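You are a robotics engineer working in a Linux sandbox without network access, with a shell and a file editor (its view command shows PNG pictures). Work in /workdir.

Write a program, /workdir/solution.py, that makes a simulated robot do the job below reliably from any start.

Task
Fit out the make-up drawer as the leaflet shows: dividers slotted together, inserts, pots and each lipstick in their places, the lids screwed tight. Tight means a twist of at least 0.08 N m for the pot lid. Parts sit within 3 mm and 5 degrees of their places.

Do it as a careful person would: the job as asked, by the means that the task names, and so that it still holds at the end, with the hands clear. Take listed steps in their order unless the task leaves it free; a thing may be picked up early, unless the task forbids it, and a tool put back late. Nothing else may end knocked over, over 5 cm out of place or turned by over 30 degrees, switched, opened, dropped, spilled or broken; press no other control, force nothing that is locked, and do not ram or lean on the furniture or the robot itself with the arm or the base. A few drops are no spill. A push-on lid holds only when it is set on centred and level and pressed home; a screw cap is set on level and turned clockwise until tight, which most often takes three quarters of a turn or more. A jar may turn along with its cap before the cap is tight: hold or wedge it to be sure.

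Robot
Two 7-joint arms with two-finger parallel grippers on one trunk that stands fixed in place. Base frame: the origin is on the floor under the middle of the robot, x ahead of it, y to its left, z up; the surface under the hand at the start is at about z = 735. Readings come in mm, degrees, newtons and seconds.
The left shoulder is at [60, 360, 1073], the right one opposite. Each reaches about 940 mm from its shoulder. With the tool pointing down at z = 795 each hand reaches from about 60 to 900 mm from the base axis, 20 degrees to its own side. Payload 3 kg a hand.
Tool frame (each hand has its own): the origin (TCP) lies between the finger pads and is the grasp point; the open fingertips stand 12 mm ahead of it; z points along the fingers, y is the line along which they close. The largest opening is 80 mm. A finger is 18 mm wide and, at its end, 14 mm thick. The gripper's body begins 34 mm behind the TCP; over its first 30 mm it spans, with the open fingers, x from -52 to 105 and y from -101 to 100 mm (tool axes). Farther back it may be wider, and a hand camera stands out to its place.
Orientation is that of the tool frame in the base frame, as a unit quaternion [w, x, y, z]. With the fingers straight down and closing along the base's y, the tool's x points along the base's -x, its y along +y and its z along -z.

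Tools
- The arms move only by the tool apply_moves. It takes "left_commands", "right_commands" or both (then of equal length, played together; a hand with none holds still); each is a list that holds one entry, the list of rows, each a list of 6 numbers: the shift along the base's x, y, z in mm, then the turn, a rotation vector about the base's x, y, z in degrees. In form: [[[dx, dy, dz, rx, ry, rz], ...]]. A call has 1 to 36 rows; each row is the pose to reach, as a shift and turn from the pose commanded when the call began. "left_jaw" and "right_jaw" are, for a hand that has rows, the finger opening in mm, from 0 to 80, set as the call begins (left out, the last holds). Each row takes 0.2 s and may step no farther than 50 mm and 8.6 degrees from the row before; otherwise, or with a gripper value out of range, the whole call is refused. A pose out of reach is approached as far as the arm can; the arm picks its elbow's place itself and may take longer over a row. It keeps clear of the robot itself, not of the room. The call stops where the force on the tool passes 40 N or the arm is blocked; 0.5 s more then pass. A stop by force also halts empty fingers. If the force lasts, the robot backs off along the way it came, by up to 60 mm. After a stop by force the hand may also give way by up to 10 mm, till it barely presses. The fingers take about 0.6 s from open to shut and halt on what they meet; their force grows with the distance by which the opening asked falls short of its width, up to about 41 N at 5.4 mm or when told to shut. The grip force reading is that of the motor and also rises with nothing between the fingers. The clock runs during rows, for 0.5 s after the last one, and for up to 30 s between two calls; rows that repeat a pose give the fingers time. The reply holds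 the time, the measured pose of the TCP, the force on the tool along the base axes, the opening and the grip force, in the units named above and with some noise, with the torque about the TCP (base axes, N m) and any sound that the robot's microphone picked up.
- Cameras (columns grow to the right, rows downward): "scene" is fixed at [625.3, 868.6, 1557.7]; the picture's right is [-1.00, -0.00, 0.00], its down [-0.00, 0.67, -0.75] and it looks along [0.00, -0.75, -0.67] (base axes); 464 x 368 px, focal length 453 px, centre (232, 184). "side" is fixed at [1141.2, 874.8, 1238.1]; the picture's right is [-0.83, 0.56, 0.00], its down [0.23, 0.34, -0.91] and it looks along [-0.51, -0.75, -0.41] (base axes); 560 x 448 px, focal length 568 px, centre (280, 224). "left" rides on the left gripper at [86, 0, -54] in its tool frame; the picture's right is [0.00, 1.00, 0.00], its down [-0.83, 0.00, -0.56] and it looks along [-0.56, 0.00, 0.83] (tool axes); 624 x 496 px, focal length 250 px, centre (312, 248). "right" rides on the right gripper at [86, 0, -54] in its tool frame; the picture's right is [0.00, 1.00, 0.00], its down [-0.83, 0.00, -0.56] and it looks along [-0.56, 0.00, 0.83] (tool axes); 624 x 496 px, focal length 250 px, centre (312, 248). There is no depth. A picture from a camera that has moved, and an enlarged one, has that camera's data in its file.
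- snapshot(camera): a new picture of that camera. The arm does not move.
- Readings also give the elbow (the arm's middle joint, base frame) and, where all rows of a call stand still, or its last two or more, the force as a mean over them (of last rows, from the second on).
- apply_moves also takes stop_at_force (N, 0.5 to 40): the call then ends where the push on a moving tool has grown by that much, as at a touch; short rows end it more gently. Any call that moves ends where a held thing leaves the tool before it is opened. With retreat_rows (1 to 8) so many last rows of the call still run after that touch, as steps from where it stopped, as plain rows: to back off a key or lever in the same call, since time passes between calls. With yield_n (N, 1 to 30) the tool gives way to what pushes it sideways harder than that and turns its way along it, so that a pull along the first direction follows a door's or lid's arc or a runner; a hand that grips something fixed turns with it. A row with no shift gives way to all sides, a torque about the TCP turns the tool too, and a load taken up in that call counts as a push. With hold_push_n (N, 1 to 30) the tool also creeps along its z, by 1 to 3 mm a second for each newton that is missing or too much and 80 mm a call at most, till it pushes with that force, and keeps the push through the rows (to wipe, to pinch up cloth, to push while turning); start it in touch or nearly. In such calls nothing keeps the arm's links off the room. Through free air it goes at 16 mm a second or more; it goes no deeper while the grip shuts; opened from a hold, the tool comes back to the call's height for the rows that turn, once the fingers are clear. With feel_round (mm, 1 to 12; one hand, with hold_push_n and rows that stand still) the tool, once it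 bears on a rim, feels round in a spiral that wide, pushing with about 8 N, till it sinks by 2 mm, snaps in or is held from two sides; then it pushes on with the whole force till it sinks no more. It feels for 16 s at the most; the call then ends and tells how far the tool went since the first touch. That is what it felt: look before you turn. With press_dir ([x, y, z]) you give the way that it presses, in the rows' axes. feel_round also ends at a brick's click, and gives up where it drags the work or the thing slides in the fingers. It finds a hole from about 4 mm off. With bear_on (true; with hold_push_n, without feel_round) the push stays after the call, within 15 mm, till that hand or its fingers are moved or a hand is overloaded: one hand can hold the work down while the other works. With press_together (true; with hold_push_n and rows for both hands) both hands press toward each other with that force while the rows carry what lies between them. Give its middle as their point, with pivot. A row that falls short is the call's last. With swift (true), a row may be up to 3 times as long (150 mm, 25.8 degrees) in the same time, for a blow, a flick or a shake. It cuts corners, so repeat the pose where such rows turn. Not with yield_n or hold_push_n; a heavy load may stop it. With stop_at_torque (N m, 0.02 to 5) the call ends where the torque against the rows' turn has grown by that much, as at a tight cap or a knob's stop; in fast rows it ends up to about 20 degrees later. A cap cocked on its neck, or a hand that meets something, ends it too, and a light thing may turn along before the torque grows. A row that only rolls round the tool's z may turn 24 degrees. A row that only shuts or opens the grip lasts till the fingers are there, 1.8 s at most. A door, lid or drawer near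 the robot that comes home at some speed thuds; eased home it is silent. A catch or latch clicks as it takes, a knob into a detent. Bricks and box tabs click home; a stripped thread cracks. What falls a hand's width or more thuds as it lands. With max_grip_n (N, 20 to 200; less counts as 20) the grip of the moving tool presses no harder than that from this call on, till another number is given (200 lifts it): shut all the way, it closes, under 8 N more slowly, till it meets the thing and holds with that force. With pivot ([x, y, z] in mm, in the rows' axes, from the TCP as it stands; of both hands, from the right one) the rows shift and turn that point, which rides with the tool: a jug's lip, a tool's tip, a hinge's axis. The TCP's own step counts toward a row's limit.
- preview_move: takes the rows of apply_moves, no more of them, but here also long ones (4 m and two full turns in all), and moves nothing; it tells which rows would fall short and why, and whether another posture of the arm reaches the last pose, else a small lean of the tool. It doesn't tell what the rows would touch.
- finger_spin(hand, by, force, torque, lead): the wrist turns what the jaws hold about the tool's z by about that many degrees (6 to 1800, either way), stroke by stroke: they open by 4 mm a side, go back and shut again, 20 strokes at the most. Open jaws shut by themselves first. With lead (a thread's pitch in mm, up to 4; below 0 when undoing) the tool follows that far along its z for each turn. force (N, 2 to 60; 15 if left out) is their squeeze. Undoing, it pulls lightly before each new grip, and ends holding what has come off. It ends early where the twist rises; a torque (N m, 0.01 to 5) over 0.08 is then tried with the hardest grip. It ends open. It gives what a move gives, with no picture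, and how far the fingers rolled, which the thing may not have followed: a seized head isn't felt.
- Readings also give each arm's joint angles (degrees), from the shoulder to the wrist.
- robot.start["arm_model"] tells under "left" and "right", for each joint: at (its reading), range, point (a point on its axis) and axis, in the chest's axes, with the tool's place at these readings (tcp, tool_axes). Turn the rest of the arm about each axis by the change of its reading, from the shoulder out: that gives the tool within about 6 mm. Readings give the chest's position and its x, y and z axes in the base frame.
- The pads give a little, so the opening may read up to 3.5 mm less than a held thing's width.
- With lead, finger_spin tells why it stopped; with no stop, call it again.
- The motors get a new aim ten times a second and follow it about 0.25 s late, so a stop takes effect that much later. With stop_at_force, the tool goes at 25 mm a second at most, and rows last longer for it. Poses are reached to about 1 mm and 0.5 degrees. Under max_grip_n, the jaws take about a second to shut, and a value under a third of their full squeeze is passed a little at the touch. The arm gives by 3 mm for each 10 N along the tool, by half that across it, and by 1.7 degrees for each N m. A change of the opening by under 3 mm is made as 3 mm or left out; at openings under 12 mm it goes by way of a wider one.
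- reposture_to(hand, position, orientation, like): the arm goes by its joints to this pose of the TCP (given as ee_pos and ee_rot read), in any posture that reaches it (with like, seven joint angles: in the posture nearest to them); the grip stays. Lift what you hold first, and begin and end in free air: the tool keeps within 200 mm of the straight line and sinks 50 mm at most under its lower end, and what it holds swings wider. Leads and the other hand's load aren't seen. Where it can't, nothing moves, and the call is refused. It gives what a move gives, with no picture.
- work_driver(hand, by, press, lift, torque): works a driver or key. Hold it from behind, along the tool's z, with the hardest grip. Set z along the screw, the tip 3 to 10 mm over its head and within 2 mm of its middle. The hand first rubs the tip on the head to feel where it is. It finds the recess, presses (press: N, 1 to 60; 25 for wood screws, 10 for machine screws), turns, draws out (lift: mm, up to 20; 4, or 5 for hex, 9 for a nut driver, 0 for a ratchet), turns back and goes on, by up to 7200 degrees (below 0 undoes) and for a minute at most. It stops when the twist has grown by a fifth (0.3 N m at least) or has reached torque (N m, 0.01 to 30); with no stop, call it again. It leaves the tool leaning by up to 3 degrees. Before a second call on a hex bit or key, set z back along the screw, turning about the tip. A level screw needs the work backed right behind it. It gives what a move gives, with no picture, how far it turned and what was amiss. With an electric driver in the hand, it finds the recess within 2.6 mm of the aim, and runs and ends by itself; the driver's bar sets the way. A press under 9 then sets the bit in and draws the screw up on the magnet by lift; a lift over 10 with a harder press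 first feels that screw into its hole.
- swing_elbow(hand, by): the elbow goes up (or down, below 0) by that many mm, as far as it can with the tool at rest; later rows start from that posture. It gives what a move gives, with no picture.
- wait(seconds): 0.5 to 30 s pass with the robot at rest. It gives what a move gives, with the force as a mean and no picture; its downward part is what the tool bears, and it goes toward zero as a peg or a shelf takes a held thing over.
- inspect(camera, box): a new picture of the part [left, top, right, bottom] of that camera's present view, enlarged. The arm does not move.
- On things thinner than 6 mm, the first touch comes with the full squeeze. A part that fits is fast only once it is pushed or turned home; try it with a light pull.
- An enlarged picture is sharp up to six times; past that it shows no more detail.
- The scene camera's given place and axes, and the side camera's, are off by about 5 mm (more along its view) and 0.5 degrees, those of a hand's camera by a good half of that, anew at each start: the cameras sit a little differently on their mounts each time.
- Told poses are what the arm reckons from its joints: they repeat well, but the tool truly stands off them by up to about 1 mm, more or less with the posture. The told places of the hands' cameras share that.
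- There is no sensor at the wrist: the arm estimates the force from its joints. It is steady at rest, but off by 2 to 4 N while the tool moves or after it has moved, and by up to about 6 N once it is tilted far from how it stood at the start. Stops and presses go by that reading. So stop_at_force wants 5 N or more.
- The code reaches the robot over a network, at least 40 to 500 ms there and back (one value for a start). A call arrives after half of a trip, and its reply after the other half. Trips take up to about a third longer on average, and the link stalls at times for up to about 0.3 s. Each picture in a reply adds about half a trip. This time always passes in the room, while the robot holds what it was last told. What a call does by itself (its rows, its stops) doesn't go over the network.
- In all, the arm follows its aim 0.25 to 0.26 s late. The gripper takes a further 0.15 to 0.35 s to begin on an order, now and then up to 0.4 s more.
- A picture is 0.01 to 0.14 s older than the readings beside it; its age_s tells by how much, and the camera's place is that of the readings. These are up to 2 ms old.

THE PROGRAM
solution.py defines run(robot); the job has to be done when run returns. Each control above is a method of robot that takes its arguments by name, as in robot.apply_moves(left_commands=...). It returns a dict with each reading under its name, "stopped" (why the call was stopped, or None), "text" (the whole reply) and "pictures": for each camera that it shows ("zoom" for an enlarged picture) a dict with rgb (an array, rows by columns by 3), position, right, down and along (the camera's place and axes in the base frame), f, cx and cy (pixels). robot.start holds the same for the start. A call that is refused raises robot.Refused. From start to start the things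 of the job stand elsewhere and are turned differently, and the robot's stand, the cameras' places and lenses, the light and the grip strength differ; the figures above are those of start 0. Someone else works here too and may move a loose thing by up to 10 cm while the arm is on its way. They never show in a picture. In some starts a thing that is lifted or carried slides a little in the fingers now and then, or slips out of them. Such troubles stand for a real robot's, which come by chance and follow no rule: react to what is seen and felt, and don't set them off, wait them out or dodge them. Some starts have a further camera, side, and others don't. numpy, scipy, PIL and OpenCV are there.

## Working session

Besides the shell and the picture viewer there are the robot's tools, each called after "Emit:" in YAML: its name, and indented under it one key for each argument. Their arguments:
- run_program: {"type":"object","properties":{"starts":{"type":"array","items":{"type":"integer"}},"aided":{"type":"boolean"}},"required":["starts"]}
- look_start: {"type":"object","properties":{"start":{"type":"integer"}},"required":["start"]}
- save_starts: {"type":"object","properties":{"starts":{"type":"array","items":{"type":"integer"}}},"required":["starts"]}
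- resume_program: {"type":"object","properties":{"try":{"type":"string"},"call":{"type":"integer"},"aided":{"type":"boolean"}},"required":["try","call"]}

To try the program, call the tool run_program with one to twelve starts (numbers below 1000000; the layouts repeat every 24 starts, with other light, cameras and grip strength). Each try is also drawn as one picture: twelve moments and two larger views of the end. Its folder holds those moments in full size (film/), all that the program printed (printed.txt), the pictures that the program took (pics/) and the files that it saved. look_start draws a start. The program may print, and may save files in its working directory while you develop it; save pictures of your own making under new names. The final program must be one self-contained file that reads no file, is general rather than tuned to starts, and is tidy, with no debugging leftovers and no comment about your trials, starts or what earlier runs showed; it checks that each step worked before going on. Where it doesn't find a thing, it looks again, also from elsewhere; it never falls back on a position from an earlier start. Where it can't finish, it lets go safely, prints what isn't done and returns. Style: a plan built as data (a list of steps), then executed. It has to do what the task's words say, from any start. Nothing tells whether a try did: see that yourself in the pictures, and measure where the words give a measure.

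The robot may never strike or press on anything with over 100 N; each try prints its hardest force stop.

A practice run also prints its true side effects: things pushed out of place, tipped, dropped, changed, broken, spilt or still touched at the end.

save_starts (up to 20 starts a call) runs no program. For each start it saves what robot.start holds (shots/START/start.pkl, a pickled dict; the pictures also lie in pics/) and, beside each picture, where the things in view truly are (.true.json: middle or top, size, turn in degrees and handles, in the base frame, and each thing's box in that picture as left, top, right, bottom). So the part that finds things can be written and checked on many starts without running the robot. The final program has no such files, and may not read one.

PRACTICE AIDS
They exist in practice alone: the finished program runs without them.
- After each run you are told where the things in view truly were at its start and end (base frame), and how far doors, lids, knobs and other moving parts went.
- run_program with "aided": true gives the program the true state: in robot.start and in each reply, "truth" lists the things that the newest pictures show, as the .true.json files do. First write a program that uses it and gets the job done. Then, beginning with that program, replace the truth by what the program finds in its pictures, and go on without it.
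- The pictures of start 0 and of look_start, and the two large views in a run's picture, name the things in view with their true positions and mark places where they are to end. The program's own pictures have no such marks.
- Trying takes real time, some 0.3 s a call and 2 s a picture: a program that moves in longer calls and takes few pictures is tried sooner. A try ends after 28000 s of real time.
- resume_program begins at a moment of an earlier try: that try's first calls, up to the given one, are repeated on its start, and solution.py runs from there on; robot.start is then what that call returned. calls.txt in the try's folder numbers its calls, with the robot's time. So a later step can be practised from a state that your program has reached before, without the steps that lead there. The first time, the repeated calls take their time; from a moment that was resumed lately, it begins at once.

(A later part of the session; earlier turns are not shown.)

```bash
cd /workdir && cat src/c_vision.py src/d_detect.py
```

```text
# ---------------------------------------------------------------- pictures and edge fitting

class View:
    """A picture with its camera. blockers: (shape, pose) pairs that stood in the way when it was taken."""

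    def __init__(self, picture, mount=None, white=255.0):
        self.rgb, self.white = picture['rgb'], white
        u, _, vt = np.linalg.svd(np.array([picture['right'], picture['down'], picture['along']], float).T)
        self.told = np.eye(4)
        self.told[:3, :3], self.told[:3, 3] = u @ vt, picture['position']
        self.pose = self.told if mount is None else self.told @ mount
        self.focal = picture['f']
        self.centre = np.array([picture['cx'], picture['cy']]) - 0.5
        self.blockers, self.likenesses = [], {}

    @cached_property
    def tone(self):
        """The picture with its dark parts lifted, so that edges in shade count too."""
        return 16 * np.sqrt(self.rgb.astype(np.float32) + 8)

    @cached_property
    def grain(self):
        """The edge strength that noise alone gives."""
        smooth = self.tone[:-8:2] + self.tone[1:-7:2] + self.tone[3:-5:2] + self.tone[5:-3:2] + self.tone[6:-2:2]
        return np.median(norm(smooth[::4, 2:] - smooth[::4, :-2], axis=2)) / 10

    @cached_property
    def hsv(self):
        return cv2.split(cv2.cvtColor((self.rgb / self.white).astype(np.float32), cv2.COLOR_RGB2HSV))

    def likeness(self, colour):
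        """How much each pixel looks like a colour, from 0 to 1."""
        if colour not in self.likenesses:
            (hue, width), saturations, values = COLOURS[colour]
            h, s, v = self.hsv
            like = np.maximum(np.clip(2.5 - 2 * abs(wrap(h - hue)) / width, 0, 1), np.clip(2 - s / 0.035, 0, 1))
            for channel, (low, high) in ((s, saturations), (v, values)):
                like *= np.clip(np.minimum(channel - low, high - channel) / 0.1 + 0.5, 0, 1)
            self.likenesses[colour] = like
        return self.likenesses[colour]

    @property
    def eye(self):
        return self.pose[:3, 3]

    def local(self, points):
        return (points - self.eye) @ self.pose[:3, :3]

    def project(self, points, nearest=1e-3):
        q = self.local(points)
        return self.centre + self.focal * q[..., :2] / np.maximum(q[..., 2:], nearest)

    def meets(self, uv, z):
        """Where the rays through some pixels meet a level plane."""
        rays = np.c_[(uv - self.centre) / self.focal, np.ones(len(uv))] @ self.pose[:3, :3].T
        return self.eye + rays * (z - self.eye[2]) / np.minimum(rays[:, 2:], -1e-3)

    def shows(self, points, others=(), border=4):
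        """Which points lie in the picture with nothing known in front of them."""
        uv = self.project(points)
        seen = ((uv > border) & (uv < np.array(self.rgb.shape[1::-1]) - 1 - border)).all(-1)
        for shape, pose in self.blockers + list(others):
            box = self.project(apply(pose, shape.corners))
            near = seen & ((uv > box.min(0) - 8) & (uv < box.max(0) + 8)).all(-1)
            if near.any():
                seen[near] = ~shape.hides(pose, points[near], self.eye, 0.8)
        return seen


def pixels(image, uv):
    uv = uv.astype(np.float32)
    return cv2.remap(image, uv[..., 0], uv[..., 1], cv2.INTER_LINEAR, borderMode=cv2.BORDER_REPLICATE)


class Probe:
    """The edge strength of one view along lines that cross a shape's visible edges."""

    def __init__(self, view, shape, pose, reach, others):
        points, tangents = apply(pose, shape.points), shape.tangents @ pose[:3, :3].T
        self.view = view
        self.used = view.shows(points, others) & ~shape.hides(pose, points, view.eye, -0.3)
        points, tangents = shape.seen_from(pose, view.eye)[self.used], tangents[self.used]
        self.count = len(points)
        if not self.count:
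            return
        self.uv = view.project(points)
        along = view.project(points + 0.2 * tangents) - self.uv
        along /= norm(along, axis=1, keepdims=True) + 1e-9
        self.normal = along[:, ::-1] * [-1, 1]
        self.scale = view.focal / view.local(points)[:, 2]
        self.step = np.maximum(1.0, self.scale * reach / 40)
        self.half = int(np.ceil(max(2, (reach * self.scale / self.step).max())))
        across = np.arange(-self.half - 2, self.half + 3)[None, :, None] * (self.normal * self.step[:, None])[:, None]
        line = np.mean([pixels(view.tone, (self.uv + k * along)[:, None] + across) for k in (-3, -1.5, 0, 1.5, 3)], 0)
        self.strength = norm(line[:, 2:] - line[:, :-2], axis=2) / 2

    def slopes(self, points, pivot):
        """Pixels across each edge per mm and degree that the body moves in the pivot frame."""
        q = self.view.local(points)
        pull = np.c_[self.normal, -(self.normal * q[:, :2]).sum(1) / q[:, 2]] * (self.view.focal / q[:, 2:])
        pull = pull @ self.view.pose[:3, :3].T @ pivot[:3, :3]
        return np.c_[pull, np.radians(np.cross(apply(inv(pivot), points), pull))]

    def peaks(self, reach):
        """The best edge on each line: its offset in pixels and whether it stands out."""
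        g = self.strength
        offsets = np.arange(-self.half, self.half + 1) * self.step[:, None]
        limit = np.maximum(reach * self.scale, 2)[:, None]
        merit = g[:, 1:-1] * (g[:, 1:-1] >= g[:, 2:]) * (g[:, 1:-1] > g[:, :-2])
        merit = merit * np.exp(-(offsets / limit) ** 2) * (abs(offsets) <= limit)
        rows, k = np.arange(len(g)), merit.argmax(1)
        a, b, c = g[rows, k], g[rows, k + 1], g[rows, k + 2]
        shift = np.clip(0.5 * (a - c) / np.minimum(a - 2 * b + c, -1e-6), -1, 1)
        return offsets[rows, k] + shift * self.step, (merit[rows, k] > 0) & (b > max(1.5, 2.4 * self.view.grain))


Fit = namedtuple('Fit', 'pose score count')


def vote(shape, pose, views, spans, pivot, others):
    """The pose within the spans, six half-ranges in the pivot frame, whose edges gather most contrast."""
    radius = norm(apply(inv(pivot) @ pose, shape.points), axis=1).mean()
    travel = np.asarray(spans, float) * np.r_[1, 1, 1, [np.radians(radius)] * 3]
    grain = max(0.5, travel.max() / 10)
    axes = [np.linspace(-s, s, 2 * int(np.ceil(t / grain)) + 1) for s, t in zip(spans, travel)]
    moves = np.stack(np.meshgrid(*axes, indexing='ij'), -1).reshape(-1, 6).astype(np.float32)
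    total = np.zeros(len(moves))
    for view in views:
        probe = Probe(view, shape, pose, norm(travel) + 1, others)
        if probe.count:
            keep = np.arange(0, probe.count, probe.count // 400 + 1)
            slopes = (probe.slopes(apply(pose, shape.points[probe.used]), pivot) / probe.step[:, None])[keep]
            g = probe.strength[keep]
            g = ndimage.gaussian_filter1d(g / (g + 8), 0.4 * grain * np.median(probe.scale / probe.step), axis=1)
            index = np.clip(np.rint(moves @ slopes.T.astype(np.float32)).astype(np.int32) + probe.half + 1, 0, g.shape[1] - 1)
            total += g[np.arange(len(keep)), index].sum(1) * probe.count / len(keep)
    return pivot @ twist(moves[total.argmax()]) @ inv(pivot) @ pose if total.any() else pose


def fit(shape, pose, views, sigma, spans=None, pivot=None, others=(), mount_sigma=None, reaches=(2.0, 1.2, 0.8, 0.8)):
    """Fit a shape's edges to pictures.

    sigma tells how free the pose is along and about the axes of the pivot frame (the pose itself unless given).
    With mount_sigma the views' common camera mount is fitted too. The score is the share of visible edge points
    that have an edge under them."""
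    offset = np.eye(4) if pivot is None else inv(pose) @ pivot
    if spans is not None:
        pose = vote(shape, pose, views, spans, pose @ offset, others)
    prior = 1 / np.maximum(np.r_[sigma, np.zeros(6) if mount_sigma is None else mount_sigma], 1e-4) ** 2
    moved, score, count = np.zeros(12), 0.0, 0
    for reach in reaches:
        slopes, misses, floors, count = [], [], [], 0
        for view in views:
            probe = Probe(view, shape, pose, reach, others)
            if probe.count:
                points = apply(pose, shape.points[probe.used])
                miss, found = probe.peaks(reach)
                both = np.c_[probe.slopes(points, pose @ offset), -probe.slopes(points, view.pose)]
                slopes.append((both / probe.scale[:, None])[found])
                misses.append((miss / probe.scale)[found])
                floors.append(0.5 / probe.scale[found])
                count += probe.count
        if sum(map(len, misses)) < 8:
            return Fit(pose, 0.0, count)
        slopes, misses, floors = np.vstack(slopes), np.concatenate(misses), np.concatenate(floors)
        step = np.zeros(12)
        for _ in range(5):
            noise = np.hypot(0.25, floors)
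            weight = 1 / (1 + ((misses - slopes @ step) / np.hypot(0.25 * reach, floors)) ** 2) / noise ** 2 / 4
            step = np.linalg.solve((slopes.T * weight) @ slopes + np.diag(prior), slopes.T @ (weight * misses) - prior * moved)
        moved += step
        pose = pose @ offset @ twist(step[:6]) @ inv(offset)
        if mount_sigma is not None:
            for view in views:
                view.pose = view.pose @ twist(step[6:])
        score = (abs(misses - slopes @ step) < np.hypot(0.45, floors)).sum() / count
    return Fit(pose, score, count)




def calibrate(views, drawer):
    """Fit the drawer together with the mount of the camera that took the views. Gives the fit and the mount."""
    singles = [(v, fit(DRAWER.shape, drawer, [v], [5, 5, 5, 0, 0, 1], [20, 20, 0, 0, 0, 2], reaches=(4, 3, 2)))
               for v in views]
    points = DRAWER.shape.points[::40]
    sightings = [(v, v.local(apply(f.pose, points))) for v, f in singles if f.score > 0.5 and f.count > 200]

    def misses(p):
        errors = [p[:6] / MOUNT_SIGMA / 3, p[6:] / 100]
        for view, seen in sightings:
            q = apply(inv(view.told @ twist(p[:6])) @ drawer @ frame(p[6], p[7], 0, p[8]), points)
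            errors.append(np.cross(q, seen / norm(seen, axis=1, keepdims=True)).ravel() / len(points) ** 0.5)
        return np.concatenate(errors)

    p = least_squares(misses, np.zeros(9), loss='soft_l1', f_scale=0.3).x
    for view in views:
        view.pose = view.told @ twist(p[:6])
    found = fit(DRAWER.shape, drawer @ frame(p[6], p[7], 0, p[8]), views, [3, 3, 0, 0, 0, 1],
                mount_sigma=MOUNT_SIGMA / 2, reaches=(2.5, 1.5, 1.0, 0.8, 0.8))
    return found, inv(views[0].told) @ views[0].pose
# ---------------------------------------------------------------- finding things

def ground(centre, half, step, z):
    """A level square grid of points around a centre."""
    ticks = np.arange(-int(half / step), int(half / step) + 1) * step
    x, y = np.meshgrid(centre[0] + ticks, centre[1] + ticks)
    return np.dstack([x, y, np.full(x.shape, z)])


def summits(score, count, spacing):
    """Indices of the highest peaks of a map that lie at least so many cells apart."""
    score, found = score.copy(), []
    rows, columns = np.indices(score.shape)
    for _ in range(count):
        i = np.unravel_index(score.argmax(), score.shape)
        found.append(i)
        score[np.hypot(rows - i[0], columns - i[1]) < spacing] = -np.inf
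    return found


def spot_drawer(view):
    """The best fit of the drawer in one picture, tried wherever a pale rim encloses a dark patch of the right size."""
    pale = cv2.morphologyEx(cv2.GaussianBlur(view.rgb.min(2), (0, 0), 0.7), cv2.MORPH_CLOSE, np.ones((3, 3)))
    guesses = []
    for level in range(40, 220, 12):
        dark = cv2.morphologyEx((pale < level).astype(np.uint8), cv2.MORPH_OPEN, np.ones((5, 5)))
        for contour in cv2.findContours(dark, cv2.RETR_LIST, cv2.CHAIN_APPROX_NONE)[0]:
            if len(contour) > 80:
                patch = view.meets(contour[:, 0], TABLE + RIM)[:, :2].astype(np.float32)
                (x, y), (a, b), angle = cv2.minAreaRect(patch)
                guess = frame(x, y, TABLE, angle + 90 * (b > a))
                if 170 < max(a, b) < 280 and 110 < min(a, b) < 215 and cv2.contourArea(patch) > 0.75 * a * b:
                    guesses.append((a * b, guess))
    fits, tried = [Fit(np.eye(4), 0.0, 0)], []
    for _, guess in sorted(guesses, key=lambda g: -g[0]):
        if all(apart(guess, other) > 15 for other in tried):
            tried.append(guess)
            fits += [fit(DRAWER.shape, guess @ frame(yaw=turn), [view], [10, 10, 5, 0, 0, 5], spans=[36, 36, 0, 0, 0, 6],
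                         reaches=(5, 3, 2, 2)) for turn in (0, 180)]
    return max(fits, key=lambda f: f.score * (f.count > 300))


def white_of(views, drawer):
    """The colour that the drawer's white rim has in a camera's pictures."""
    rim = apply(drawer, [(x, y, RIM) for x in (-132, 132) for y in range(-90, 91, 10)])
    samples = [pixels(v.rgb, v.project(rim)[None])[0][v.shows(rim)] for v in views]
    return np.median(np.vstack(samples + [[210, 210, 210]]), 0)


def colour_map(views, colour, grid, others):
    """How much each point of a level grid has a colour, as a mean over the views that show it."""
    total, weights, coarse = 0, 0.2, grid[2::5, 2::5]
    corners = np.array([(0, 0), (-1, 0), (-1, -1), (0, -1)]) % len(grid)
    for view in views:
        seen = view.shows(coarse.reshape(-1, 3), others).reshape(coarse.shape[:2])
        if seen.any():
            weight = seen * np.minimum(1, 400 / norm(coarse - view.eye, axis=2)) ** 2
            weight = cv2.resize(weight.astype(np.float32), grid.shape[:2])
            warp = cv2.getPerspectiveTransform(view.project(grid[tuple(corners.T)], -np.inf).astype(np.float32),
                                               corners[:, ::-1].astype(np.float32))
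            total += weight * cv2.warpPerspective(view.likeness(colour), warp, grid.shape[:2])
            weights += weight
    return total / weights + np.zeros(grid.shape[:2], np.float32)


def scan(kind, views, centre, half, step, yaws, count, taken, others):
    """The poses around a centre where a kind's marks match best, with their scores, keeping off the taken outlines."""
    margin = step * int(max(abs(m[2]).max() for m in kind.marks) * 1.42 / step + 1)
    grid = ground(centre, half + margin, step, TABLE)
    layers = {(colour, z): colour_map(views, colour, grid + [0, 0, z], others) for colour, z in {m[:2] for m in kind.marks}}
    scores, pad = np.zeros((len(yaws), len(grid), len(grid)), np.float32), int(margin / step)
    for score, yaw in zip(scores, yaws):
        for colour, z, points, weight in kind.marks:
            kernel = np.zeros((2 * pad + 1, 2 * pad + 1), np.float32)
            columns, rows = np.rint(points @ frame(yaw=yaw)[:2, :2].T / step).astype(int).T + pad
            np.add.at(kernel, (rows, columns), weight / len(points))
            score += cv2.filter2D(layers[colour, z], -1, kernel)
    best = scores.max(0)
    for outline in taken:
        cv2.fillConvexPoly(best, np.rint((outline - grid[0, 0, :2]) / step).astype(np.int32), -1)
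    best[norm(grid[..., :2] - centre[:2], axis=2) > half] = -1
    return [(frame(*grid[i][:2], TABLE, yaws[scores[:, i[0], i[1]].argmax()]), best[i])
            for i in summits(best, count, 0.7 * margin / step)]


def runs_crosswise(pose, views):
    """Whether the rolls on top of the pad run along the y of this pose."""
    top = apply(pose, ground((0, 0), 20, 2.0, 35))
    patches = [pixels(view.tone, view.project(top)).mean(2) for view in views]
    return sum(p.mean(0).std() - p.mean(1).std() for p in patches) > 0


def settle(kind, pose, views, others=()):
    """The best edge fit of an upright thing whose place is roughly known and whose turn is not."""
    middle = apply(pose, kind.shape.corners.mean(0))[None]
    views = sorted((v for v in views if v.shows(middle, others)[0]), key=lambda v: norm(v.eye - middle))[:5]
    fits = [fit(kind.shape, pose @ frame(yaw=yaw), views, [3, 3, 0, 0, 0, 5], [6, 6, 0, 0, 0, 10], others=others)
            for yaw in range(0, kind.period or 1, 18)]
    found = max(fits, key=lambda f: f.score)
    if kind is PAD and runs_crosswise(found.pose, views):
        return fit(kind.shape, found.pose @ frame(yaw=90), views, [3, 3, 0, 0, 0, 5], others=others)
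    return found
```

```bash
cd /workdir && cat src/e_arm.py src/f_scene.py
```

```text
# ---------------------------------------------------------------- one arm

class Trouble(Exception):
    """Something went wrong that a fresh attempt may mend."""


class Arm:
    """An arm with its gripper and camera. pose, width and force are its newest readings."""

    def __init__(self, robot, side):
        self.robot, self.side = robot, side
        self.sign = 1 if side == 'left' else -1
        model = robot.start['arm_model'][side]
        self.shoulder = np.add(robot.start['chest position'], model['point'][1])
        self.roll_range = model['range'][6]
        self.note(robot.start)
        self.lens = View(robot.snapshot(camera=side)['pictures'][side])
        self.camera = inv(self.pose) @ self.lens.told
        self.mount, self.white = np.eye(4), 210.0

    def note(self, reply):
        w, x, y, z = reply[self.side + '_ee_rot']
        self.pose = np.eye(4)
        self.pose[:3, :3], self.pose[:3, 3] = Rotation.from_quat([x, y, z, w]).as_matrix(), reply[self.side + '_ee_pos']
        self.width = reply[self.side + '_gripper_width']
        self.force = np.array(reply[self.side + '_wrist_force'])
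        self.moment = np.array(reply[self.side + '_moment'])
        return reply['stopped']

    def posture(self, tool):
        """The wrist's distance from the shoulder, the arm's azimuth and the last joint's angle for a tool pose."""
        axis = tool[:3, 2]
        flange = tool[:3, 3] - 207 * axis - self.shoulder
        outward = flange - (flange @ axis) * axis
        middle = np.mean(self.roll_range)
        roll = middle + wrap(self.sign * (heading_of(tool) - bearing(flange)) - middle)
        return norm(flange - 88 * outward / norm(outward)), bearing(flange), roll

    def strain(self, tool):
        """Zero for an easy pose, rising toward the arm's limits, infinite beyond them."""
        stretch, _, roll = self.posture(tool)
        spare = min(roll - self.roll_range[0], self.roll_range[1] - roll)
        if not 230 < stretch < 708 or spare < 12 or norm(tool[:2, 3]) < 230:
            return np.inf
        return max(0, stretch - 660) / 20 + max(0, 290 - stretch) / 20 + max(0, 45 - spare) / 10

    def line(self, a, b, step=45.0, turn=8.0):
        """Poses from a straight to b, eased at both ends, turning the way that the last joint can."""
        (_, azimuth_a, roll_a), (_, azimuth_b, roll_b) = self.posture(a), self.posture(b)
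        swing = azimuth_b - azimuth_a + self.sign * (roll_b - roll_a)
        rest = untwist(inv(frame(yaw=swing) @ a) @ b) * [0, 0, 0, 1, 1, 1]
        shift = b[:3, 3] - a[:3, 3]
        count = int(max(norm(shift) / step, (abs(swing) + norm(rest)) / turn) + 0.5) + 1
        poses = []
        for t in np.r_[(np.arange(count) + 0.5) / count, 1]:
            poses.append(frame(yaw=t * swing) @ a @ twist(t * rest))
            poses[-1][:3, 3] = a[:3, 3] + t * shift
        return poses

    def commands(self, poses):
        rows, last = [], np.zeros(3)
        for pose in poses:
            turn = untwist(pose @ inv(self.pose))[3:]
            last = min(turn, turn * (1 - 360 / max(norm(turn), 1e-6)), key=lambda t: norm(t - last))
            rows.append(np.r_[pose[:3, 3] - self.pose[:3, 3], last].round(3).tolist())
        return {self.side + '_commands': [rows]}

    def reaches(self, waypoints):
        poses = [p for a, b in zip([self.pose] + waypoints, waypoints) for p in self.line(a, b, 2000, 120)]
        return 'every row is in reach' in self.robot.preview_move(**self.commands(poses[:36]))['text']

    def play(self, poses, jaw=None, **options):
        """Run through the poses, a row each. Tells why it was stopped, if it was."""
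        if jaw is not None:
            options[self.side + '_jaw'] = float(jaw)
        return self.note(self.robot.apply_moves(**self.commands(poses), **options))

    def go(self, target, step=45.0, jaw=None):
        """Move through free air."""
        for _ in range(2):
            poses = self.line(self.pose, target, step) + [target]
            for part in np.array_split(poses, len(poses) // 21 + 1):
                if self.play(part, jaw):
                    raise Trouble(f'the {self.side} arm was stopped on its way')
            if norm(self.pose[:3, 3] - target[:3, 3]) < 3 and norm(untwist(self.pose @ inv(target))[3:]) < 2:
                return
        raise Trouble(f'the {self.side} arm fell short')

    def feel(self, target, force=7.0, step=4.0):
        """Move slowly until something is touched. Tells whether it was."""
        poses = self.line(self.pose, target, max(step, norm(target[:3, 3] - self.pose[:3, 3]) / 30), 2.0)
        return bool(self.play(poses, stop_at_force=force))

    def jaws(self, opening):
        self.play([self.pose] * 5, opening)
        return self.width

    def look(self, points=None):
        """A picture from the hand, enlarged on the points if there are any."""
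        size = np.array(self.lens.rgb.shape[1::-1])
        low, high = np.zeros(2), size
        if points is not None:
            uv = self.lens.project(apply(self.lens.told @ inv(self.pose @ self.camera @ self.mount), points))
            low, high = np.clip([uv.min(0), uv.max(0)], 0, size)
            half = size * np.clip(((high - low + 12) / size).max(), 1 / 6, 1) / 2
            middle = np.clip((low + high) / 2, half, size - half)
            low, high = middle - half, middle + half
        if (high - low)[0] < 0.9 * size[0]:
            box = np.rint(np.r_[low, high]).astype(int).tolist()
            picture = self.robot.inspect(camera=self.side, box=box)['pictures']['zoom']
        else:
            picture = self.robot.snapshot(camera=self.side)['pictures'][self.side]
        view = View(picture, self.mount, self.white)
        self.pose = view.told @ inv(self.camera)
        view.blockers.append((hand_shape(self.width), self.pose))
        return view

    def aimed(self, target, height, heading, pitch):
        """The tool pose at a height from which the camera looks at a point."""
        tool = tool_pose(0, 0, height, heading, pitch)
        camera = tool @ self.camera
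        hit = camera[:3, 3] + camera[:3, 2] * (target[2] - camera[2, 3]) / camera[2, 2]
        return frame(*(target[:2] - hit[:2])) @ tool


# ---------------------------------------------------------------- what is where

class Thing:
    """A thing on the table. It rides along with its carrier, which is an arm, another thing or nothing."""

    def __init__(self, kind, pose, carrier=None):
        self.kind, self.shape, self.carrier = kind, kind.shape, carrier
        self.pose = pose

    @property
    def pose(self):
        return self.local if self.carrier is None else self.carrier.pose @ self.local

    @pose.setter
    def pose(self, pose):
        self.local = pose if self.carrier is None else inv(self.carrier.pose) @ pose

    def hand_to(self, carrier):
        pose, self.carrier = self.pose, carrier
        self.pose = pose

    @property
    def corners(self):
        return apply(self.pose, self.shape.corners)

    @property
    def outline(self):
        return hull(self.corners)


class Scene:
    """The two arms and all that is known of the things around them."""

    def __init__(self, robot):
        self.robot = robot
        self.arms = [Arm(robot, 'left'), Arm(robot, 'right')]
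        self.things = []
        self.drawer = self.leaflet = self.rack = None

    def add(self, kind, pose, carrier=None):
        self.things.append(Thing(kind, pose, carrier))
        return self.things[-1]

    def bodies(self, *without):
        return [(t.shape, t.pose) for t in self.things if t not in without]

    # ---- moving about

    def clearance(self, points, *without):
        """How near any of the points come to the table or to a thing."""
        least = points[:, 2].min() - TABLE
        for thing in self.things:
            if thing not in without and not isinstance(thing.carrier, Arm):
                corners = thing.corners
                near = points[((points > corners.min(0) - 25) & (points < corners.max(0) + 25)).all(1)]
                if len(near):
                    least = min(least, -thing.shape.depth(thing.pose, near).max())
        return least

    def other(self, arm):
        return self.arms[self.arms[0] is arm]

    def load(self, arm):
        return next((t for t in self.things if t.carrier is arm), None)

    def park(self, arm):
        spot = tool_pose(346, 525 * arm.sign, 1100, 0)
        if norm(arm.pose[:3, 3] - spot[:3, 3]) > 20:
            self.route(arm, spot)

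    def travel(self, arm, target, jaw=None):
        """Take an arm to a pose, with the other one out of its way."""
        self.park(self.other(arm))
        self.route(arm, target, jaw)

    def route(self, arm, target, jaw=None):
        """Rise, cross over at the lowest height that clears everything, and come down."""
        held = self.load(arm)
        skin = hand_points(80 if held is None else round(arm.width))
        if held:
            skin = np.vstack([skin, apply(held.local, held.shape.corners)])
        lowest = min(apply(arm.pose, skin)[:, 2].min() - arm.pose[2, 3], apply(target, skin)[:, 2].min() - target[2, 3])
        for height in TABLE - lowest + np.array([90, 130, 180, 230, 290]):
            start, end = (at_height(p, max(p[2, 3], height)) for p in (arm.pose, target))
            swept = np.vstack([apply(p, skin) for p in arm.line(start, end, 25, 6)])
            if self.leaflet and self.clearance(swept) > 10:
                break
        if start[2, 3] > arm.pose[2, 3] + 3:
            arm.go(start)
        arm.go(end, jaw=jaw)
        if end[2, 3] > target[2, 3]:
            arm.go(target)

    def viewpoint(self, arm, target, height, turn=0.0):
        """A pose that the arm can take, at about that height and heading, to look at a point; None if there is none."""
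        azimuth = bearing(target - arm.shoulder)
        for share, pitch, lift in itertools.product((1, 0.6, 0), (-12, 0, 12, 24), (0, 60)):
            tool = arm.aimed(target, height + lift, azimuth + share * turn, pitch)
            if arm.strain(tool) < 2 and self.clearance(apply(tool, hand_points(80))) > 25 and arm.reaches([tool]):
                return tool
        return None

    def glance(self, arm, target, height, turn=0.0, points=None):
        """A list with the picture from such a viewpoint, empty if there is none."""
        self.park(self.other(arm))
        tool = self.viewpoint(arm, target, height, turn)
        if tool is None:
            return []
        self.travel(arm, tool, 80)
        return [arm.look(points)]

    def nearest_arm(self, point):
        return min(self.arms, key=lambda arm: norm(arm.shoulder - point))

    # ---- the first survey

    def find_drawer(self):
        pictures = self.robot.start['pictures'].values()
        found = max((spot_drawer(View(p)) for p in pictures), key=lambda f: f.score)
        for x, y in itertools.product((650, 400), (0, 400, -400)):
            if found.score < 0.6:
                aim = np.array([x, y, TABLE])
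                found = max([found] + [spot_drawer(v) for v in self.glance(self.nearest_arm(aim), aim, HIGH)],
                            key=lambda f: f.score)
        if found.score < 0.5:
            raise Trouble('the drawer is not to be seen')
        self.drawer = self.add(DRAWER, levelled(found.pose, TABLE))

    def overview(self, arm):
        """Pictures from above of this arm's share of the table around the drawer."""
        aims = apply(self.drawer.pose, np.c_[disc(1, 8) * [280, 230], np.zeros(8)])
        stops = [(aim, 0) for aim in aims if self.nearest_arm(aim) is arm]
        stops += [(self.drawer.pose[:3, 3], turn) for turn in (-60, 60)]
        return [view for aim, turn in stops for view in self.glance(arm, aim, HIGH, turn)]

    def calibrate(self, arm, views):
        """Learn from pictures of the empty drawer how the hand's camera truly sits and what white looks like in it."""
        fits = [calibrate(views, self.drawer.pose @ frame(yaw=turn)) for turn in (0, 180)]
        found, mount = max(fits, key=lambda f: f[0].score)
        if found.score < 0.45:
            raise Trouble(f'the {arm.side} camera does not make out the drawer')
        self.drawer.pose, arm.mount, arm.white = found.pose, mount, white_of(views, found.pose)
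        for view in views:
            view.pose, view.white = view.told @ mount, arm.white

    def survey(self):
        self.things, self.leaflet = [], None
        self.find_drawer()
        arms = sorted(self.arms, key=lambda arm: -norm(arm.shoulder - self.drawer.pose[:3, 3]))
        shots = {arm: self.overview(arm) for arm in arms}
        for arm in arms:
            if shots[arm]:
                self.calibrate(arm, shots[arm])
        self.leaflet = self.find_leaflet(sum(shots.values(), []))
        for arm in arms[::-1]:
            for turn, height in ((-120, 170), (-60, 130), (0, 110), (40, 150), (80, 130)):
                shots[arm] += self.glance(arm, self.drawer.pose[:3, 3], TABLE + height, turn * arm.sign)
            if shots[arm]:
                self.calibrate(arm, shots[arm])
        return sum(shots.values(), [])

    def candidates(self, kind, views, centre, half, count, *without):
        """Places near a centre that look like a kind of thing and are not taken by a known one."""
        step, yaws = {'leaflet': (8, range(0, 360, 5)), 'rack': (5, range(0, 360, 5)),
                      'lipstick stand': (3, range(0, 90, 10))}.get(kind.name, (3, [0]))
        known = [t for t in self.things if t not in without and not isinstance(t.carrier, Arm)]
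        big = [(t.shape, t.pose) for t in known if t in (self.drawer, self.leaflet)]
        return scan(kind, views, centre, half, step, yaws, count, [t.outline for t in known], big)

    def find_leaflet(self, views):
        pose, match = self.candidates(LEAFLET, views, self.drawer.pose[:3, 3], 450, 1)[0]
        if match < 0.3:
            raise Trouble('the leaflet is not to be seen')
        return self.add(LEAFLET, fit(LEAFLET.shape, pose, views, [10, 10, 0, 0, 0, 3], [12, 12, 0, 0, 0, 4],
                                     others=self.bodies(), reaches=(5, 4, 3)).pose)

    def find_rack(self, views):
        pose, match = self.candidates(RACK, views, self.drawer.pose[:3, 3], 520, 1)[0]
        if match < 0.45:
            raise Trouble('the rack of dividers is not to be seen')
        self.rack = self.add(RACK, pose)
        for y in RACK_SLOTS:
            self.add(LONG if y > 0 else SHORT, pose @ frame(0, y, RACK_FLOOR), self.rack)
        self.fit_rack(views, 12)

    def fit_holder(self, holder, pose, views, sigma, spans):
        """Fit the rack or the drawer together with the dividers that stand in it."""
        dividers = [t for t in self.things if t.carrier is holder and t.kind in (LONG, SHORT)]
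        shape = holder.shape
        for divider in dividers:
            shape = shape.plus(divider.shape, divider.local)
        return fit(shape, pose, views, sigma, spans, others=self.bodies(holder, *dividers))

    def fit_rack(self, views, span):
        found = self.fit_holder(self.rack, self.rack.pose, views, [3, 3, 0, 0, 0, 2], [span, span, 0, 0, 0, span / 3])
        self.rack.pose = found.pose
        return found

    def find(self, kind, views, centre, half, count, *without):
        """The poses of up to so many upright things of a kind, the surest first."""
        rated = []
        for pose, match in self.candidates(kind, views, centre, half, count + 2, *without):
            if match > 0.25:
                found = settle(kind, pose, views, self.bodies(*without))
                rated.append((match * found.score, found.pose))
        return [pose for rating, pose in sorted(rated, key=lambda r: -r[0]) if rating > 0.17][:count]

    def take_stock(self):
        """Find the drawer, the leaflet, the rack and all the loose parts."""
        views = self.survey()
        self.find_rack(views)
        for kind, count in STOCK:
            for pose in self.find(kind, views, self.drawer.pose[:3, 3], 540, count):
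                self.add(kind, pose)
```

```bash
cd /workdir && cat src/g_handle.py; for f in x_dev.py x_a.py x_c.py x_d.py x_e.py x_f.py mk.py mkres.py sub.py show.py; do echo "#### $f"; cat $f; done
```

```text
# ---------------------------------------------------------------- picking and placing

# A place for a thing: its pose in the frame of its host (None: the table), the height in that frame of the first
# edge that it has to pass on the way down, and how much room it has there to either side.
Place = namedtuple('Place', 'host pose mouth room aside', defaults=((0, 0),))
# One way to carry a thing: the tool's pose in the thing's frame, the openings to take and to leave it with,
# the pose that it is to have in its host, and how far above that the fingers must let go.
Way = namedtuple('Way', 'arm grip opening goal release drop')


def grips(hold):
    for heading, offset, pitch in itertools.product(hold.headings, hold.offsets, (0, 7, -7, 14, -14)):
        middle = frame(0, 0, hold.top - hold.depth / 2, heading) @ tool_pose(-offset, 0, 0, 0, pitch)
        yield abs(pitch) / 7, middle @ frame(z=hold.depth / 2 - FINGERTIP)


def frame_of(host):
    return np.eye(4) if host is None else host.pose


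class Handler(Scene):
    """Takes things from the table and sets them into their places."""

    def hand_room(self, tool, opening, thing):
        return self.clearance(apply(tool, hand_points(opening)), thing)

    def opening_for(self, tool, thing):
        """The cost and the widest opening with which the fingers fit around a thing, or None."""
        for cost, slack, margin in ((0, 7, 3), (0.7, 4.5, 1.5), (2, 2.5, 0.7)):
            opening = max(thing.kind.hold.width + 2 * slack, 13)
            if self.hand_room(tool, opening, thing) > margin:
                return cost, opening
        return None

    def release_for(self, tool, thing):
        """The cost, the opening and the drop with which the fingers can let go of a thing, or None."""
        for drop, (cost, slack) in itertools.product((0, 2, 4, 6, 9), ((0, 4), (0.3, 1.5))):
            opening = max(thing.kind.hold.width + 2 * slack, 13)
            if self.hand_room(raised(tool, drop), opening, thing) > 0.6:
                return cost + drop / 3, opening, drop
        return None

    def ways(self, thing, start, place):
        """The ways to carry a thing from a pose to a place, the easiest first."""
        hold, options = thing.kind.hold, []
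        goals = [place.pose @ frame(yaw=turn) for turn in range(0, 360, thing.kind.period or 15)]
        for arm, (cost, grip) in itertools.product(self.arms, grips(hold)):
            take = start @ grip
            cost += max(arm.strain(take), arm.strain(at_height(take, TABLE + 150))) + (arm.pose[2, 3] > HIGH)
            taking = cost < np.inf and self.opening_for(take, thing)
            for goal in goals if taking else ():
                leave = frame_of(place.host) @ goal @ grip
                swing = abs(arm.posture(take)[2] - arm.posture(leave)[2]) / 150
                total = cost + taking[0] + swing + max(arm.strain(leave), arm.strain(at_height(leave, TABLE + 150)))
                if total < np.inf:
                    options.append((total, len(options), Way(arm, grip, taking[1], goal, None, None)))
        heapq.heapify(options)
        while options:
            cost, order, way = heapq.heappop(options)
            if way.release is not None:
                yield way
            elif leaving := self.release_for(frame_of(place.host) @ way.goal @ way.grip, thing):
                heapq.heappush(options, (cost + leaving[0], order, way._replace(release=leaving[1], drop=leaving[2])))

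    def choose(self, thing, place):
        """The easiest way that the robot confirms it can follow, or None."""
        for way in itertools.islice(self.ways(thing, thing.pose, place), 12):
            self.park(self.other(way.arm))
            take, leave = thing.pose @ way.grip, frame_of(place.host) @ way.goal @ way.grip
            over_take, over_leave = at_height(take, TABLE + 150), at_height(leave, TABLE + 150)
            if way.arm.reaches([over_take, take, over_take, over_leave, leave]):
                return way
        return None

    def relook(self, arm, thing):
        """Find a standing thing anew from close by."""
        if thing.carrier is self.rack:
            views = [arm.look()]
            self.fit_rack(views, 4)
            found = fit(thing.shape, thing.pose, views, [2, 0.3, 0, 0, 0, 0.2], [5, 0, 0, 0, 0, 0], others=self.bodies(thing))
        else:
            view = arm.look(np.vstack([thing.corners + [x, y, 0] for x, y in square(12)]))
            found = settle(thing.kind, thing.pose, [view], self.bodies(thing))
        log('relook', thing.kind.name, untwist(inv(thing.pose) @ found.pose), found.score, found.count)
        if found.score < 0.35:
            raise Trouble(f'the {thing.kind.name} is not where it was')
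        thing.pose = nearest_twin(found.pose, thing.pose, thing.kind.period)

    def pick(self, thing, way):
        arm, hold = way.arm, thing.kind.hold
        self.travel(arm, raised(thing.pose @ way.grip, hold.depth + 45), way.opening)
        self.relook(arm, thing)
        arm.go(raised(thing.pose @ way.grip, hold.depth + 14))
        self.relook(arm, thing)
        if arm.feel(thing.pose @ way.grip):
            raise Trouble(f'the fingers met something on the way down to the {thing.kind.name}')
        width = arm.jaws(0)
        log('grip', thing.kind.name, width, untwist(inv(thing.pose @ way.grip) @ arm.pose))
        if not hold.width - 5 < width < hold.width + 2.5 or width < 1.5:
            arm.jaws(way.opening)
            raise Trouble(f'the fingers did not close on the {thing.kind.name}')
        thing.hand_to(arm)
        off = untwist(thing.local @ way.grip)
        thing.gripped = twist(off * [thing.kind is not POT, 0, 1, 0, 1, 0]) @ inv(way.grip)
        arm.go(raised(arm.pose, 25), 8)

    def sight_load(self, arm, thing, views):
        """Measure where the held thing sits in the hand: as it was gripped, unless a slip fits clearly better."""
        start, others, slender = arm.pose @ thing.gripped, self.bodies(thing), thing.kind in (LONG, SHORT)
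        firm = fit(thing.shape, start, views, [0.5, 0.7, 0.3, 0.2, 0.2, 0.5] if slender else [1, 0.7, 0.7, 0.5, 1, 2],
                   [1, 1, 0, 0, 0, 0], arm.pose, others)
        slid = fit(thing.shape, start, views, [2, 0.7, 0.5, 0.2, 2, 0.5] if slender else [2, 0.7, 2, 0.5, 3, 2],
                   [5, 1, 0 if slender else 5, 0, 8, 0], arm.pose, others)
        best = slid if slid.score > firm.score + 0.06 else firm
        log('load', *[x for f in (firm, slid) for x in (untwist(inv(arm.pose) @ f.pose @ inv(thing.gripped)), f.score)], best.count)
        if best.score < 0.25:
            raise Trouble(f'the {thing.kind.name} is not in the hand')
        thing.pose = best.pose

    def sight_host(self, host, views):
        level = levelled(host.pose, TABLE if host is self.drawer else TABLE + FLOOR)
        sigma = [3, 3, 1, 0.2, 0.2, 1] if host is self.drawer else [2, 2, 0.7, 0.2, 0.2, 2]
        found = self.fit_holder(host, level, views, sigma, [3, 3, 0, 0, 0, 0])
        log('host', untwist(inv(level) @ found.pose), found.score, found.count)
        if found.score < 0.3:
            raise Trouble(f'the {host.kind.name} is not where it was')
        host.pose = found.pose

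    def sight(self, arm, thing, host):
        views = [arm.look(None if host is self.drawer else host.corners), arm.look(thing.corners)]
        self.sight_load(arm, thing, views)
        self.sight_host(host, views)

    def miss(self, thing, goal):
        """How far the thing's foot is from standing over a pose, at its worst corner: lengthwise and across."""
        foot = thing.shape.corners[thing.shape.corners[:, 2] < 1]
        return abs(apply(inv(goal) @ thing.pose, foot) - foot)[:, :2].max(0)

    def line_up(self, arm, thing, place, way):
        """Bring the held thing exactly over the mouth of its place."""
        for _ in range(6):
            self.sight(arm, thing, place.host)
            goal = place.host.pose @ at_height(way.goal, place.mouth + 2.5)
            miss = self.miss(thing, goal)
            log('miss', miss, thing.pose[2, 3] - goal[2, 3])
            if (miss < place.room).all() and abs(thing.pose[2, 3] - goal[2, 3]) < 1.5:
                return
            arm.feel(goal @ inv(thing.local), step=2)

    def put(self, thing, place, way):
        arm, host = way.arm, place.host
        gate = frame(*place.aside) @ at_height(way.goal, place.mouth + 2.5)
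        self.travel(arm, at_height(host.pose @ gate, max(TABLE + 80, (host.pose @ gate)[2, 3] + 12)) @ inv(thing.local))
        self.sight(arm, thing, host)
        if arm.feel(host.pose @ gate @ inv(thing.local)):
            raise Trouble(f'the {thing.kind.name} met something on its way down')
        self.line_up(arm, thing, place, way)
        depth = thing.pose[2, 3] - (host.pose @ way.goal)[2, 3] - way.drop
        touched = arm.feel(raised(arm.pose, -depth - 3 * (way.drop == 0)), step=1.5)
        left = thing.pose[2, 3] - (host.pose @ way.goal)[2, 3] - way.drop
        log('down', touched, left, untwist(inv(host.pose @ way.goal) @ thing.pose), arm.force, arm.moment)
        if left > 2.5:
            raise Trouble(f'the {thing.kind.name} did not go in')
        arm.jaws(way.release)
        thing.hand_to(host)
        thing.local = way.goal
        arm.go(raised(arm.pose, thing.kind.hold.depth + 40), 8)

    def check(self, arm, thing):
        """How a thing that has been let go sits against where it should, as a shift and a turn."""
        views = [arm.look(), arm.look(thing.corners)]
        self.sight_host(self.drawer, views)
        found = fit(thing.shape, thing.pose, views, [2, 2, 3, 1, 1, 3], [3, 3, 3, 0, 0, 0], others=self.bodies(thing))
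        off = untwist(inv(thing.pose) @ found.pose)
        log('check', thing.kind.name, off, found.score, found.count)
        return off
#### x_dev.py
import pickle, time, traceback, base64
LOG=open('log.txt','w'); REC=[]; CALLS=[0]
def log(*a):
    f=lambda x: np.array2string(np.asarray(x,float),precision=2,suppress_small=True,max_line_width=200) if isinstance(x,(np.ndarray,float,np.floating)) else str(x)
    LOG.write(f'[{CALLS[0]}/{len(REC)}] '+' '.join(f(x) for x in a)+'\n'); LOG.flush()
class Counting:
    def __init__(s,r): s._r=r; s.start=r.start; s.Refused=r.Refused
    def __getattr__(s,n):
        g=getattr(s._r,n)
        def call(**k):
            CALLS[0]+=1; r=g(**k)
            if not isinstance(r,dict): return r
            if r.get('stopped'): log('   stopped:',str(r['stopped'])[:160])
            for key in r:
                if 'sound' in key or 'heard' in key: log('   sound:',r[key])
            s.last=r
            for line in str(r['text'] if isinstance(r,dict) else '').splitlines():
                if any(w in line.lower() for w in ('sound','heard','microphone','crack','thud','click')): log('   TEXT:',line[:200])
            return r
        return call
SCENE=[None]
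def state_of(sc):
    idx=lambda c: None if c is None else c.side if isinstance(c,Arm) else sc.things.index(c)
    return dict(things=[(t.kind.name,t.local,idx(t.carrier)) for t in sc.things],arms=[dict(mount=a.mount,white=a.white,camera=a.camera,shoulder=a.shoulder,roll_range=a.roll_range,pose=a.pose,width=a.width) for a in sc.arms])
_look=Arm.look
def look(self,points=None):
    v=_look(self,points)
    REC.append(dict(jpg=cv2.imencode('.png',v.rgb)[1],told=v.told,pose=v.pose,white=v.white,f=v.focal,centre=v.centre,tool=self.pose,width=self.width,side=self.side,call=CALLS[0],state=state_of(SCENE[0]) if SCENE[0] else None)); return v
Arm.look=look
MARKS={}
def mark(sc,name): MARKS[name]=(CALLS[0],state_of(sc)); log('== mark',name)
def restore(cls,robot,st):
    sc=cls.__new__(cls); sc.robot=robot; sc.arms=[]; sc.things=[]
    for side,d in zip(('left','right'),st['arms']):
        a=Arm.__new__(Arm); a.robot=robot; a.side=side; a.sign=1 if side=='left' else -1; a.__dict__.update(d)
        if robot is not None:
            r=robot.wait(seconds=0.5); a.note(r); a.lens=View(robot.snapshot(camera=side)['pictures'][side])
        sc.arms.append(a)
    K={k.name:k for k in globals().values() if isinstance(k,Kind)}
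    for n,l,c in st['things']: sc.add(K[n],l)
    for t,(n,l,c) in zip(sc.things,st['things']):
        t.carrier=None if c is None else sc.arms[c=='right'] if isinstance(c,str) else sc.things[c]; t.local=l
    one=lambda k: next((t for t in sc.things if t.kind is k),None)
    sc.drawer,sc.leaflet,sc.rack=one(DRAWER),one(LEAFLET),one(RACK)
    return sc
def dump(): pickle.dump(dict(rec=REC,marks=MARKS),open('rec.pkl','wb'))
#### x_a.py
def run(robot):
    try:
        sc=Handler(Counting(robot)); SCENE[0]=sc
        sc.take_stock(); mark(sc,'stock')
        for kind,pose,room in [(LONG,frame(0,32,FLOOR),(0.6,0.35)),(LONG,frame(0,-32,FLOOR),(0.6,0.35))]+[(SHORT,frame(x,0,FLOOR,90),(0.6,0.35)) for x in (-64,0,64)]:
            t=[t for t in sc.things if t.kind is kind and t.carrier is sc.rack][0]
            place=Place(sc.drawer,pose,RIM,room)
            way=sc.choose(t,place); log('way',way.arm.side,heading_of(way.grip),pitch_of(way.grip),way.opening,way.release,way.drop)
            sc.pick(t,way); mark(sc,f'picked{len(MARKS)}'); sc.put(t,place,way); sc.check(way.arm,t); mark(sc,f'put{len(MARKS)}')
    except Exception: log(traceback.format_exc())
    dump()
#### x_c.py
def cell(x,y,room): return Place(SCENE[0].drawer,frame(x,y,FLOOR),GRID,room,(-2.5*np.sign(x)*(abs(x)>90),-2.5*np.sign(y)))
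def run(robot):
    try:
        sc=restore(Handler,Counting(robot),STATE); SCENE[0]=sc
        one=lambda k: [t for t in sc.things if t.kind is k and t.carrier is None][0]
        D=sc.drawer; stand=one(STAND)
        steps=[(CADDY,cell(-32,-64,.6)),(PAD,cell(32,0,.6)),(STAND,cell(-32,64,.6))]
        steps+=[(POT,cell(x,y,1.2)) for x in (-96,96) for y in (-64,64)]
        for kind,place in steps:
            t=one(kind)
            way=sc.choose(t,place)
            if way is None: log('NO WAY',kind.name); t.hand_to(sc.leaflet); continue
            log('way',kind.name,way.arm.side,heading_of(way.grip),pitch_of(way.grip),way.opening,way.release,way.drop)
            sc.pick(t,way); mark(sc,f'picked{len(MARKS)}'); sc.put(t,place,way); sc.check(way.arm,t); mark(sc,f'put{len(MARKS)}')
    except Exception: log(traceback.format_exc())
    dump()
#### x_d.py
def run(robot):
    try:
        sc=restore(Handler,Counting(robot),STATE); SCENE[0]=sc
        one=lambda k: [t for t in sc.things if t.kind is k and t.carrier is None][0]
        D=sc.drawer; stand=[t for t in sc.things if t.kind is STAND][0]; pots=[t for t in sc.things if t.kind is POT]
        for kind,x,y in [(RED,-13.5,-13.5),(ORANGE,13.5,-13.5),(BLACK,-13.5,13.5),(BLUE,13.5,13.5)]:
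            t=one(kind); place=Place(stand,frame(x,y,3 if y<0 else 10),33 if y<0 else 40,.4)
            way=sc.choose(t,place)
            if way is None: log('NO WAY',kind.name); continue
            log('way',kind.name,way.arm.side,heading_of(way.grip),pitch_of(way.grip),heading_of(way.goal@way.grip),way.opening,way.release,way.drop)
            sc.pick(t,way); mark(sc,f'picked{len(MARKS)}')
            try: sc.put(t,place,way)
            except Trouble as e:
                log('TROUBLE',e); arm=way.arm; arm.look(t.corners); arm.jaws(way.release); t.hand_to(stand); arm.go(raised(arm.pose,40),8)
            sc.check(way.arm,t); mark(sc,f'put{len(MARKS)}')
    except Exception: log(traceback.format_exc())
    dump()
#### x_e.py
def run(robot):
    try:
        sc=restore(Handler,Counting(robot),STATE); SCENE[0]=sc
        one=lambda k: [t for t in sc.things if t.kind is k and t.carrier is None][0]
        D=sc.drawer; pots=[t for t in sc.things if t.kind is POT]
        for pot in pots[:2]:
            log('pot',pot.local[:3,3])
            t=one(LID); place=Place(pot,frame(0,0,26),36,.4)
            t0=time.time(); way=sc.choose(t,place)
            if way is None: log('NO WAY'); continue
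            log('way',time.time()-t0,way.arm.side,way.grip[:3,3],heading_of(way.grip),pitch_of(way.grip),heading_of(pot.local@way.goal@way.grip),way.opening,way.release,way.drop)
            sc.pick(t,way); mark(sc,f'picked{len(MARKS)}')
            try: sc.put(t,place,way)
            except Trouble as e:
                log('TROUBLE',e); arm=way.arm; arm.look(t.corners); arm.jaws(way.release); t.hand_to(pot); arm.go(raised(arm.pose,40),8)
            sc.check(way.arm,t); mark(sc,f'put{len(MARKS)}')
    except Exception: log(traceback.format_exc())
    dump()
#### x_f.py
def run(robot):
    try:
        sc=restore(Handler,Counting(robot),STATE); SCENE[0]=sc; arm=sc.arms[0]
        lids=[t for t in sc.things if t.kind is LID and t.carrier is not None]
        lid=lids[0]; pot=lid.carrier; lid.local=frame(0,0,26.1)
        def turn(push,tq,step=5,total=40):
            p=arm.pose; o=dict(hold_push_n=push) if push else {}
            st=arm.play([p@frame(yaw=a) for a in np.arange(step,total+.1,step)],stop_at_torque=tq,**o)
            log('turn',push,tq,step,'STOP' if st else '-',round(untwist(inv(p)@arm.pose)[5],1),round(arm.pose[2,3]-FINGERTIP-TABLE,2),arm.force,arm.moment)
        for push,opening,air in ((15,22,1),(25,22,0)):
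            top=apply(lid.pose,[0,0,15]); az=bearing(top-arm.shoulder)
            tool=tool_pose(*top[:2],top[2]+FINGERTIP+25,az+100); sc.travel(arm,tool,opening)
            if air:
                for tq in (.05,.08,.1,.12,.15,.2): turn(0,tq)
                arm.go(tool)
            views=[arm.look(np.vstack([pot.corners,lid.corners]))]
            f=fit(LID.shape,lid.pose,views,[2,2,.3,0,0,0],[5,5,0,0,0,0],others=sc.bodies(lid)); log('lid',untwist(inv(lid.pose)@f.pose),f.score); lid.pose=f.pose
            top=apply(f.pose,[0,0,15]); tool=tool_pose(*top[:2],top[2]+FINGERTIP+3,az+100); arm.go(tool,8)
            log('touch',arm.feel(raised(tool,-12),6,1.5),arm.pose[2,3]-FINGERTIP-TABLE,arm.force,arm.moment)
            arm.play([arm.pose]*6,hold_push_n=push); log('push',arm.pose[2,3]-FINGERTIP-TABLE,arm.force,arm.moment)
            for tq in (.1,.15,.2,.25,.3,.4,.5):
                turn(push,tq,5,30)
                arm.go(raised(arm.pose,3),8); arm.go(tool,8); arm.feel(raised(tool,-12),6,1.5); arm.play([arm.pose]*6,hold_push_n=push)
            arm.go(raised(arm.pose,40),8); V=[arm.look(),arm.look(np.vstack([pot.corners,lid.corners]))]; sc.sight_host(sc.drawer,V); f=fit(POT.shape,pot.pose,V,[2,2,.3,0,0,4],[3,3,0,0,0,8],others=sc.bodies(pot)); log('pot',untwist(inv(pot.pose)@f.pose),f.score,f.count)
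    except Exception: log(traceback.format_exc())
    dump()
#### mk.py
#!/usr/bin/env python3
"""build solution.py: src (+ optional dev tail)"""
import sys,glob
src=''.join(open(f).read() for f in sorted(glob.glob('/workdir/src/*.py')))
for t in sys.argv[1:]: src+='\n\n'+open(t).read()
open('/workdir/solution.py','w').write(src); compile(src,'solution.py','exec'); print(len(src.splitlines()),'lines')
#### mkres.py
"""mkres.py run mark tail : solution.py that restores the marked state; prints the call to resume from"""
import sys,pickle,base64,subprocess
run,mark,tail=sys.argv[1:4]
d=pickle.load(open(f'/workdir/runs/{run}/rec.pkl','rb')); call,st=d['marks'][mark]
open('/workdir/tmp/_state.py','w').write(f'STATE=pickle.loads(base64.b64decode({base64.b64encode(pickle.dumps(st))!r}))\nCALLS[0]={call}\n')
subprocess.run(['python3','/workdir/mk.py','/workdir/x_dev.py','/workdir/tmp/_state.py',tail]); print('resume',run,'call',call)
#### sub.py
def sub(path,*pairs):
    path='/workdir/src/'+path if '/' not in path else path
    s=open(path).read()
    for a,b in zip(pairs[::2],pairs[1::2]):
        assert a in s,(path,a); s=s.replace(a,b)
    open(path,'w').write(s)
def swap(path,start,end,new):
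    """replace from marker start up to (not including) marker end (None: to the end)"""
    path='/workdir/src/'+path; s=open(path).read(); i=s.index(start); j=len(s) if end is None else s.index(end,i+1)
    open(path,'w').write(s[:i]+new+s[j:])
#### show.py
"""show.py run scale names i j k ... : pictures i with the state known at that picture"""
from dev import *; S=load()
from mont import montage
run,scale,names=sys.argv[1],float(sys.argv[2]),sys.argv[3]
d,view,scene=load_rec(S,run)
ims=[]
for a in sys.argv[4:]:
    i=int(a); v=view(i); im=draw(S,scene(i),v,None if names=='all' else names.split(',')); cv2.putText(im,a,(5,20),0,.7,(0,255,255),2); ims.append(im)
montage(ims,2 if len(ims)<5 else 3,'/workdir/tmp/a.png',scale)
```

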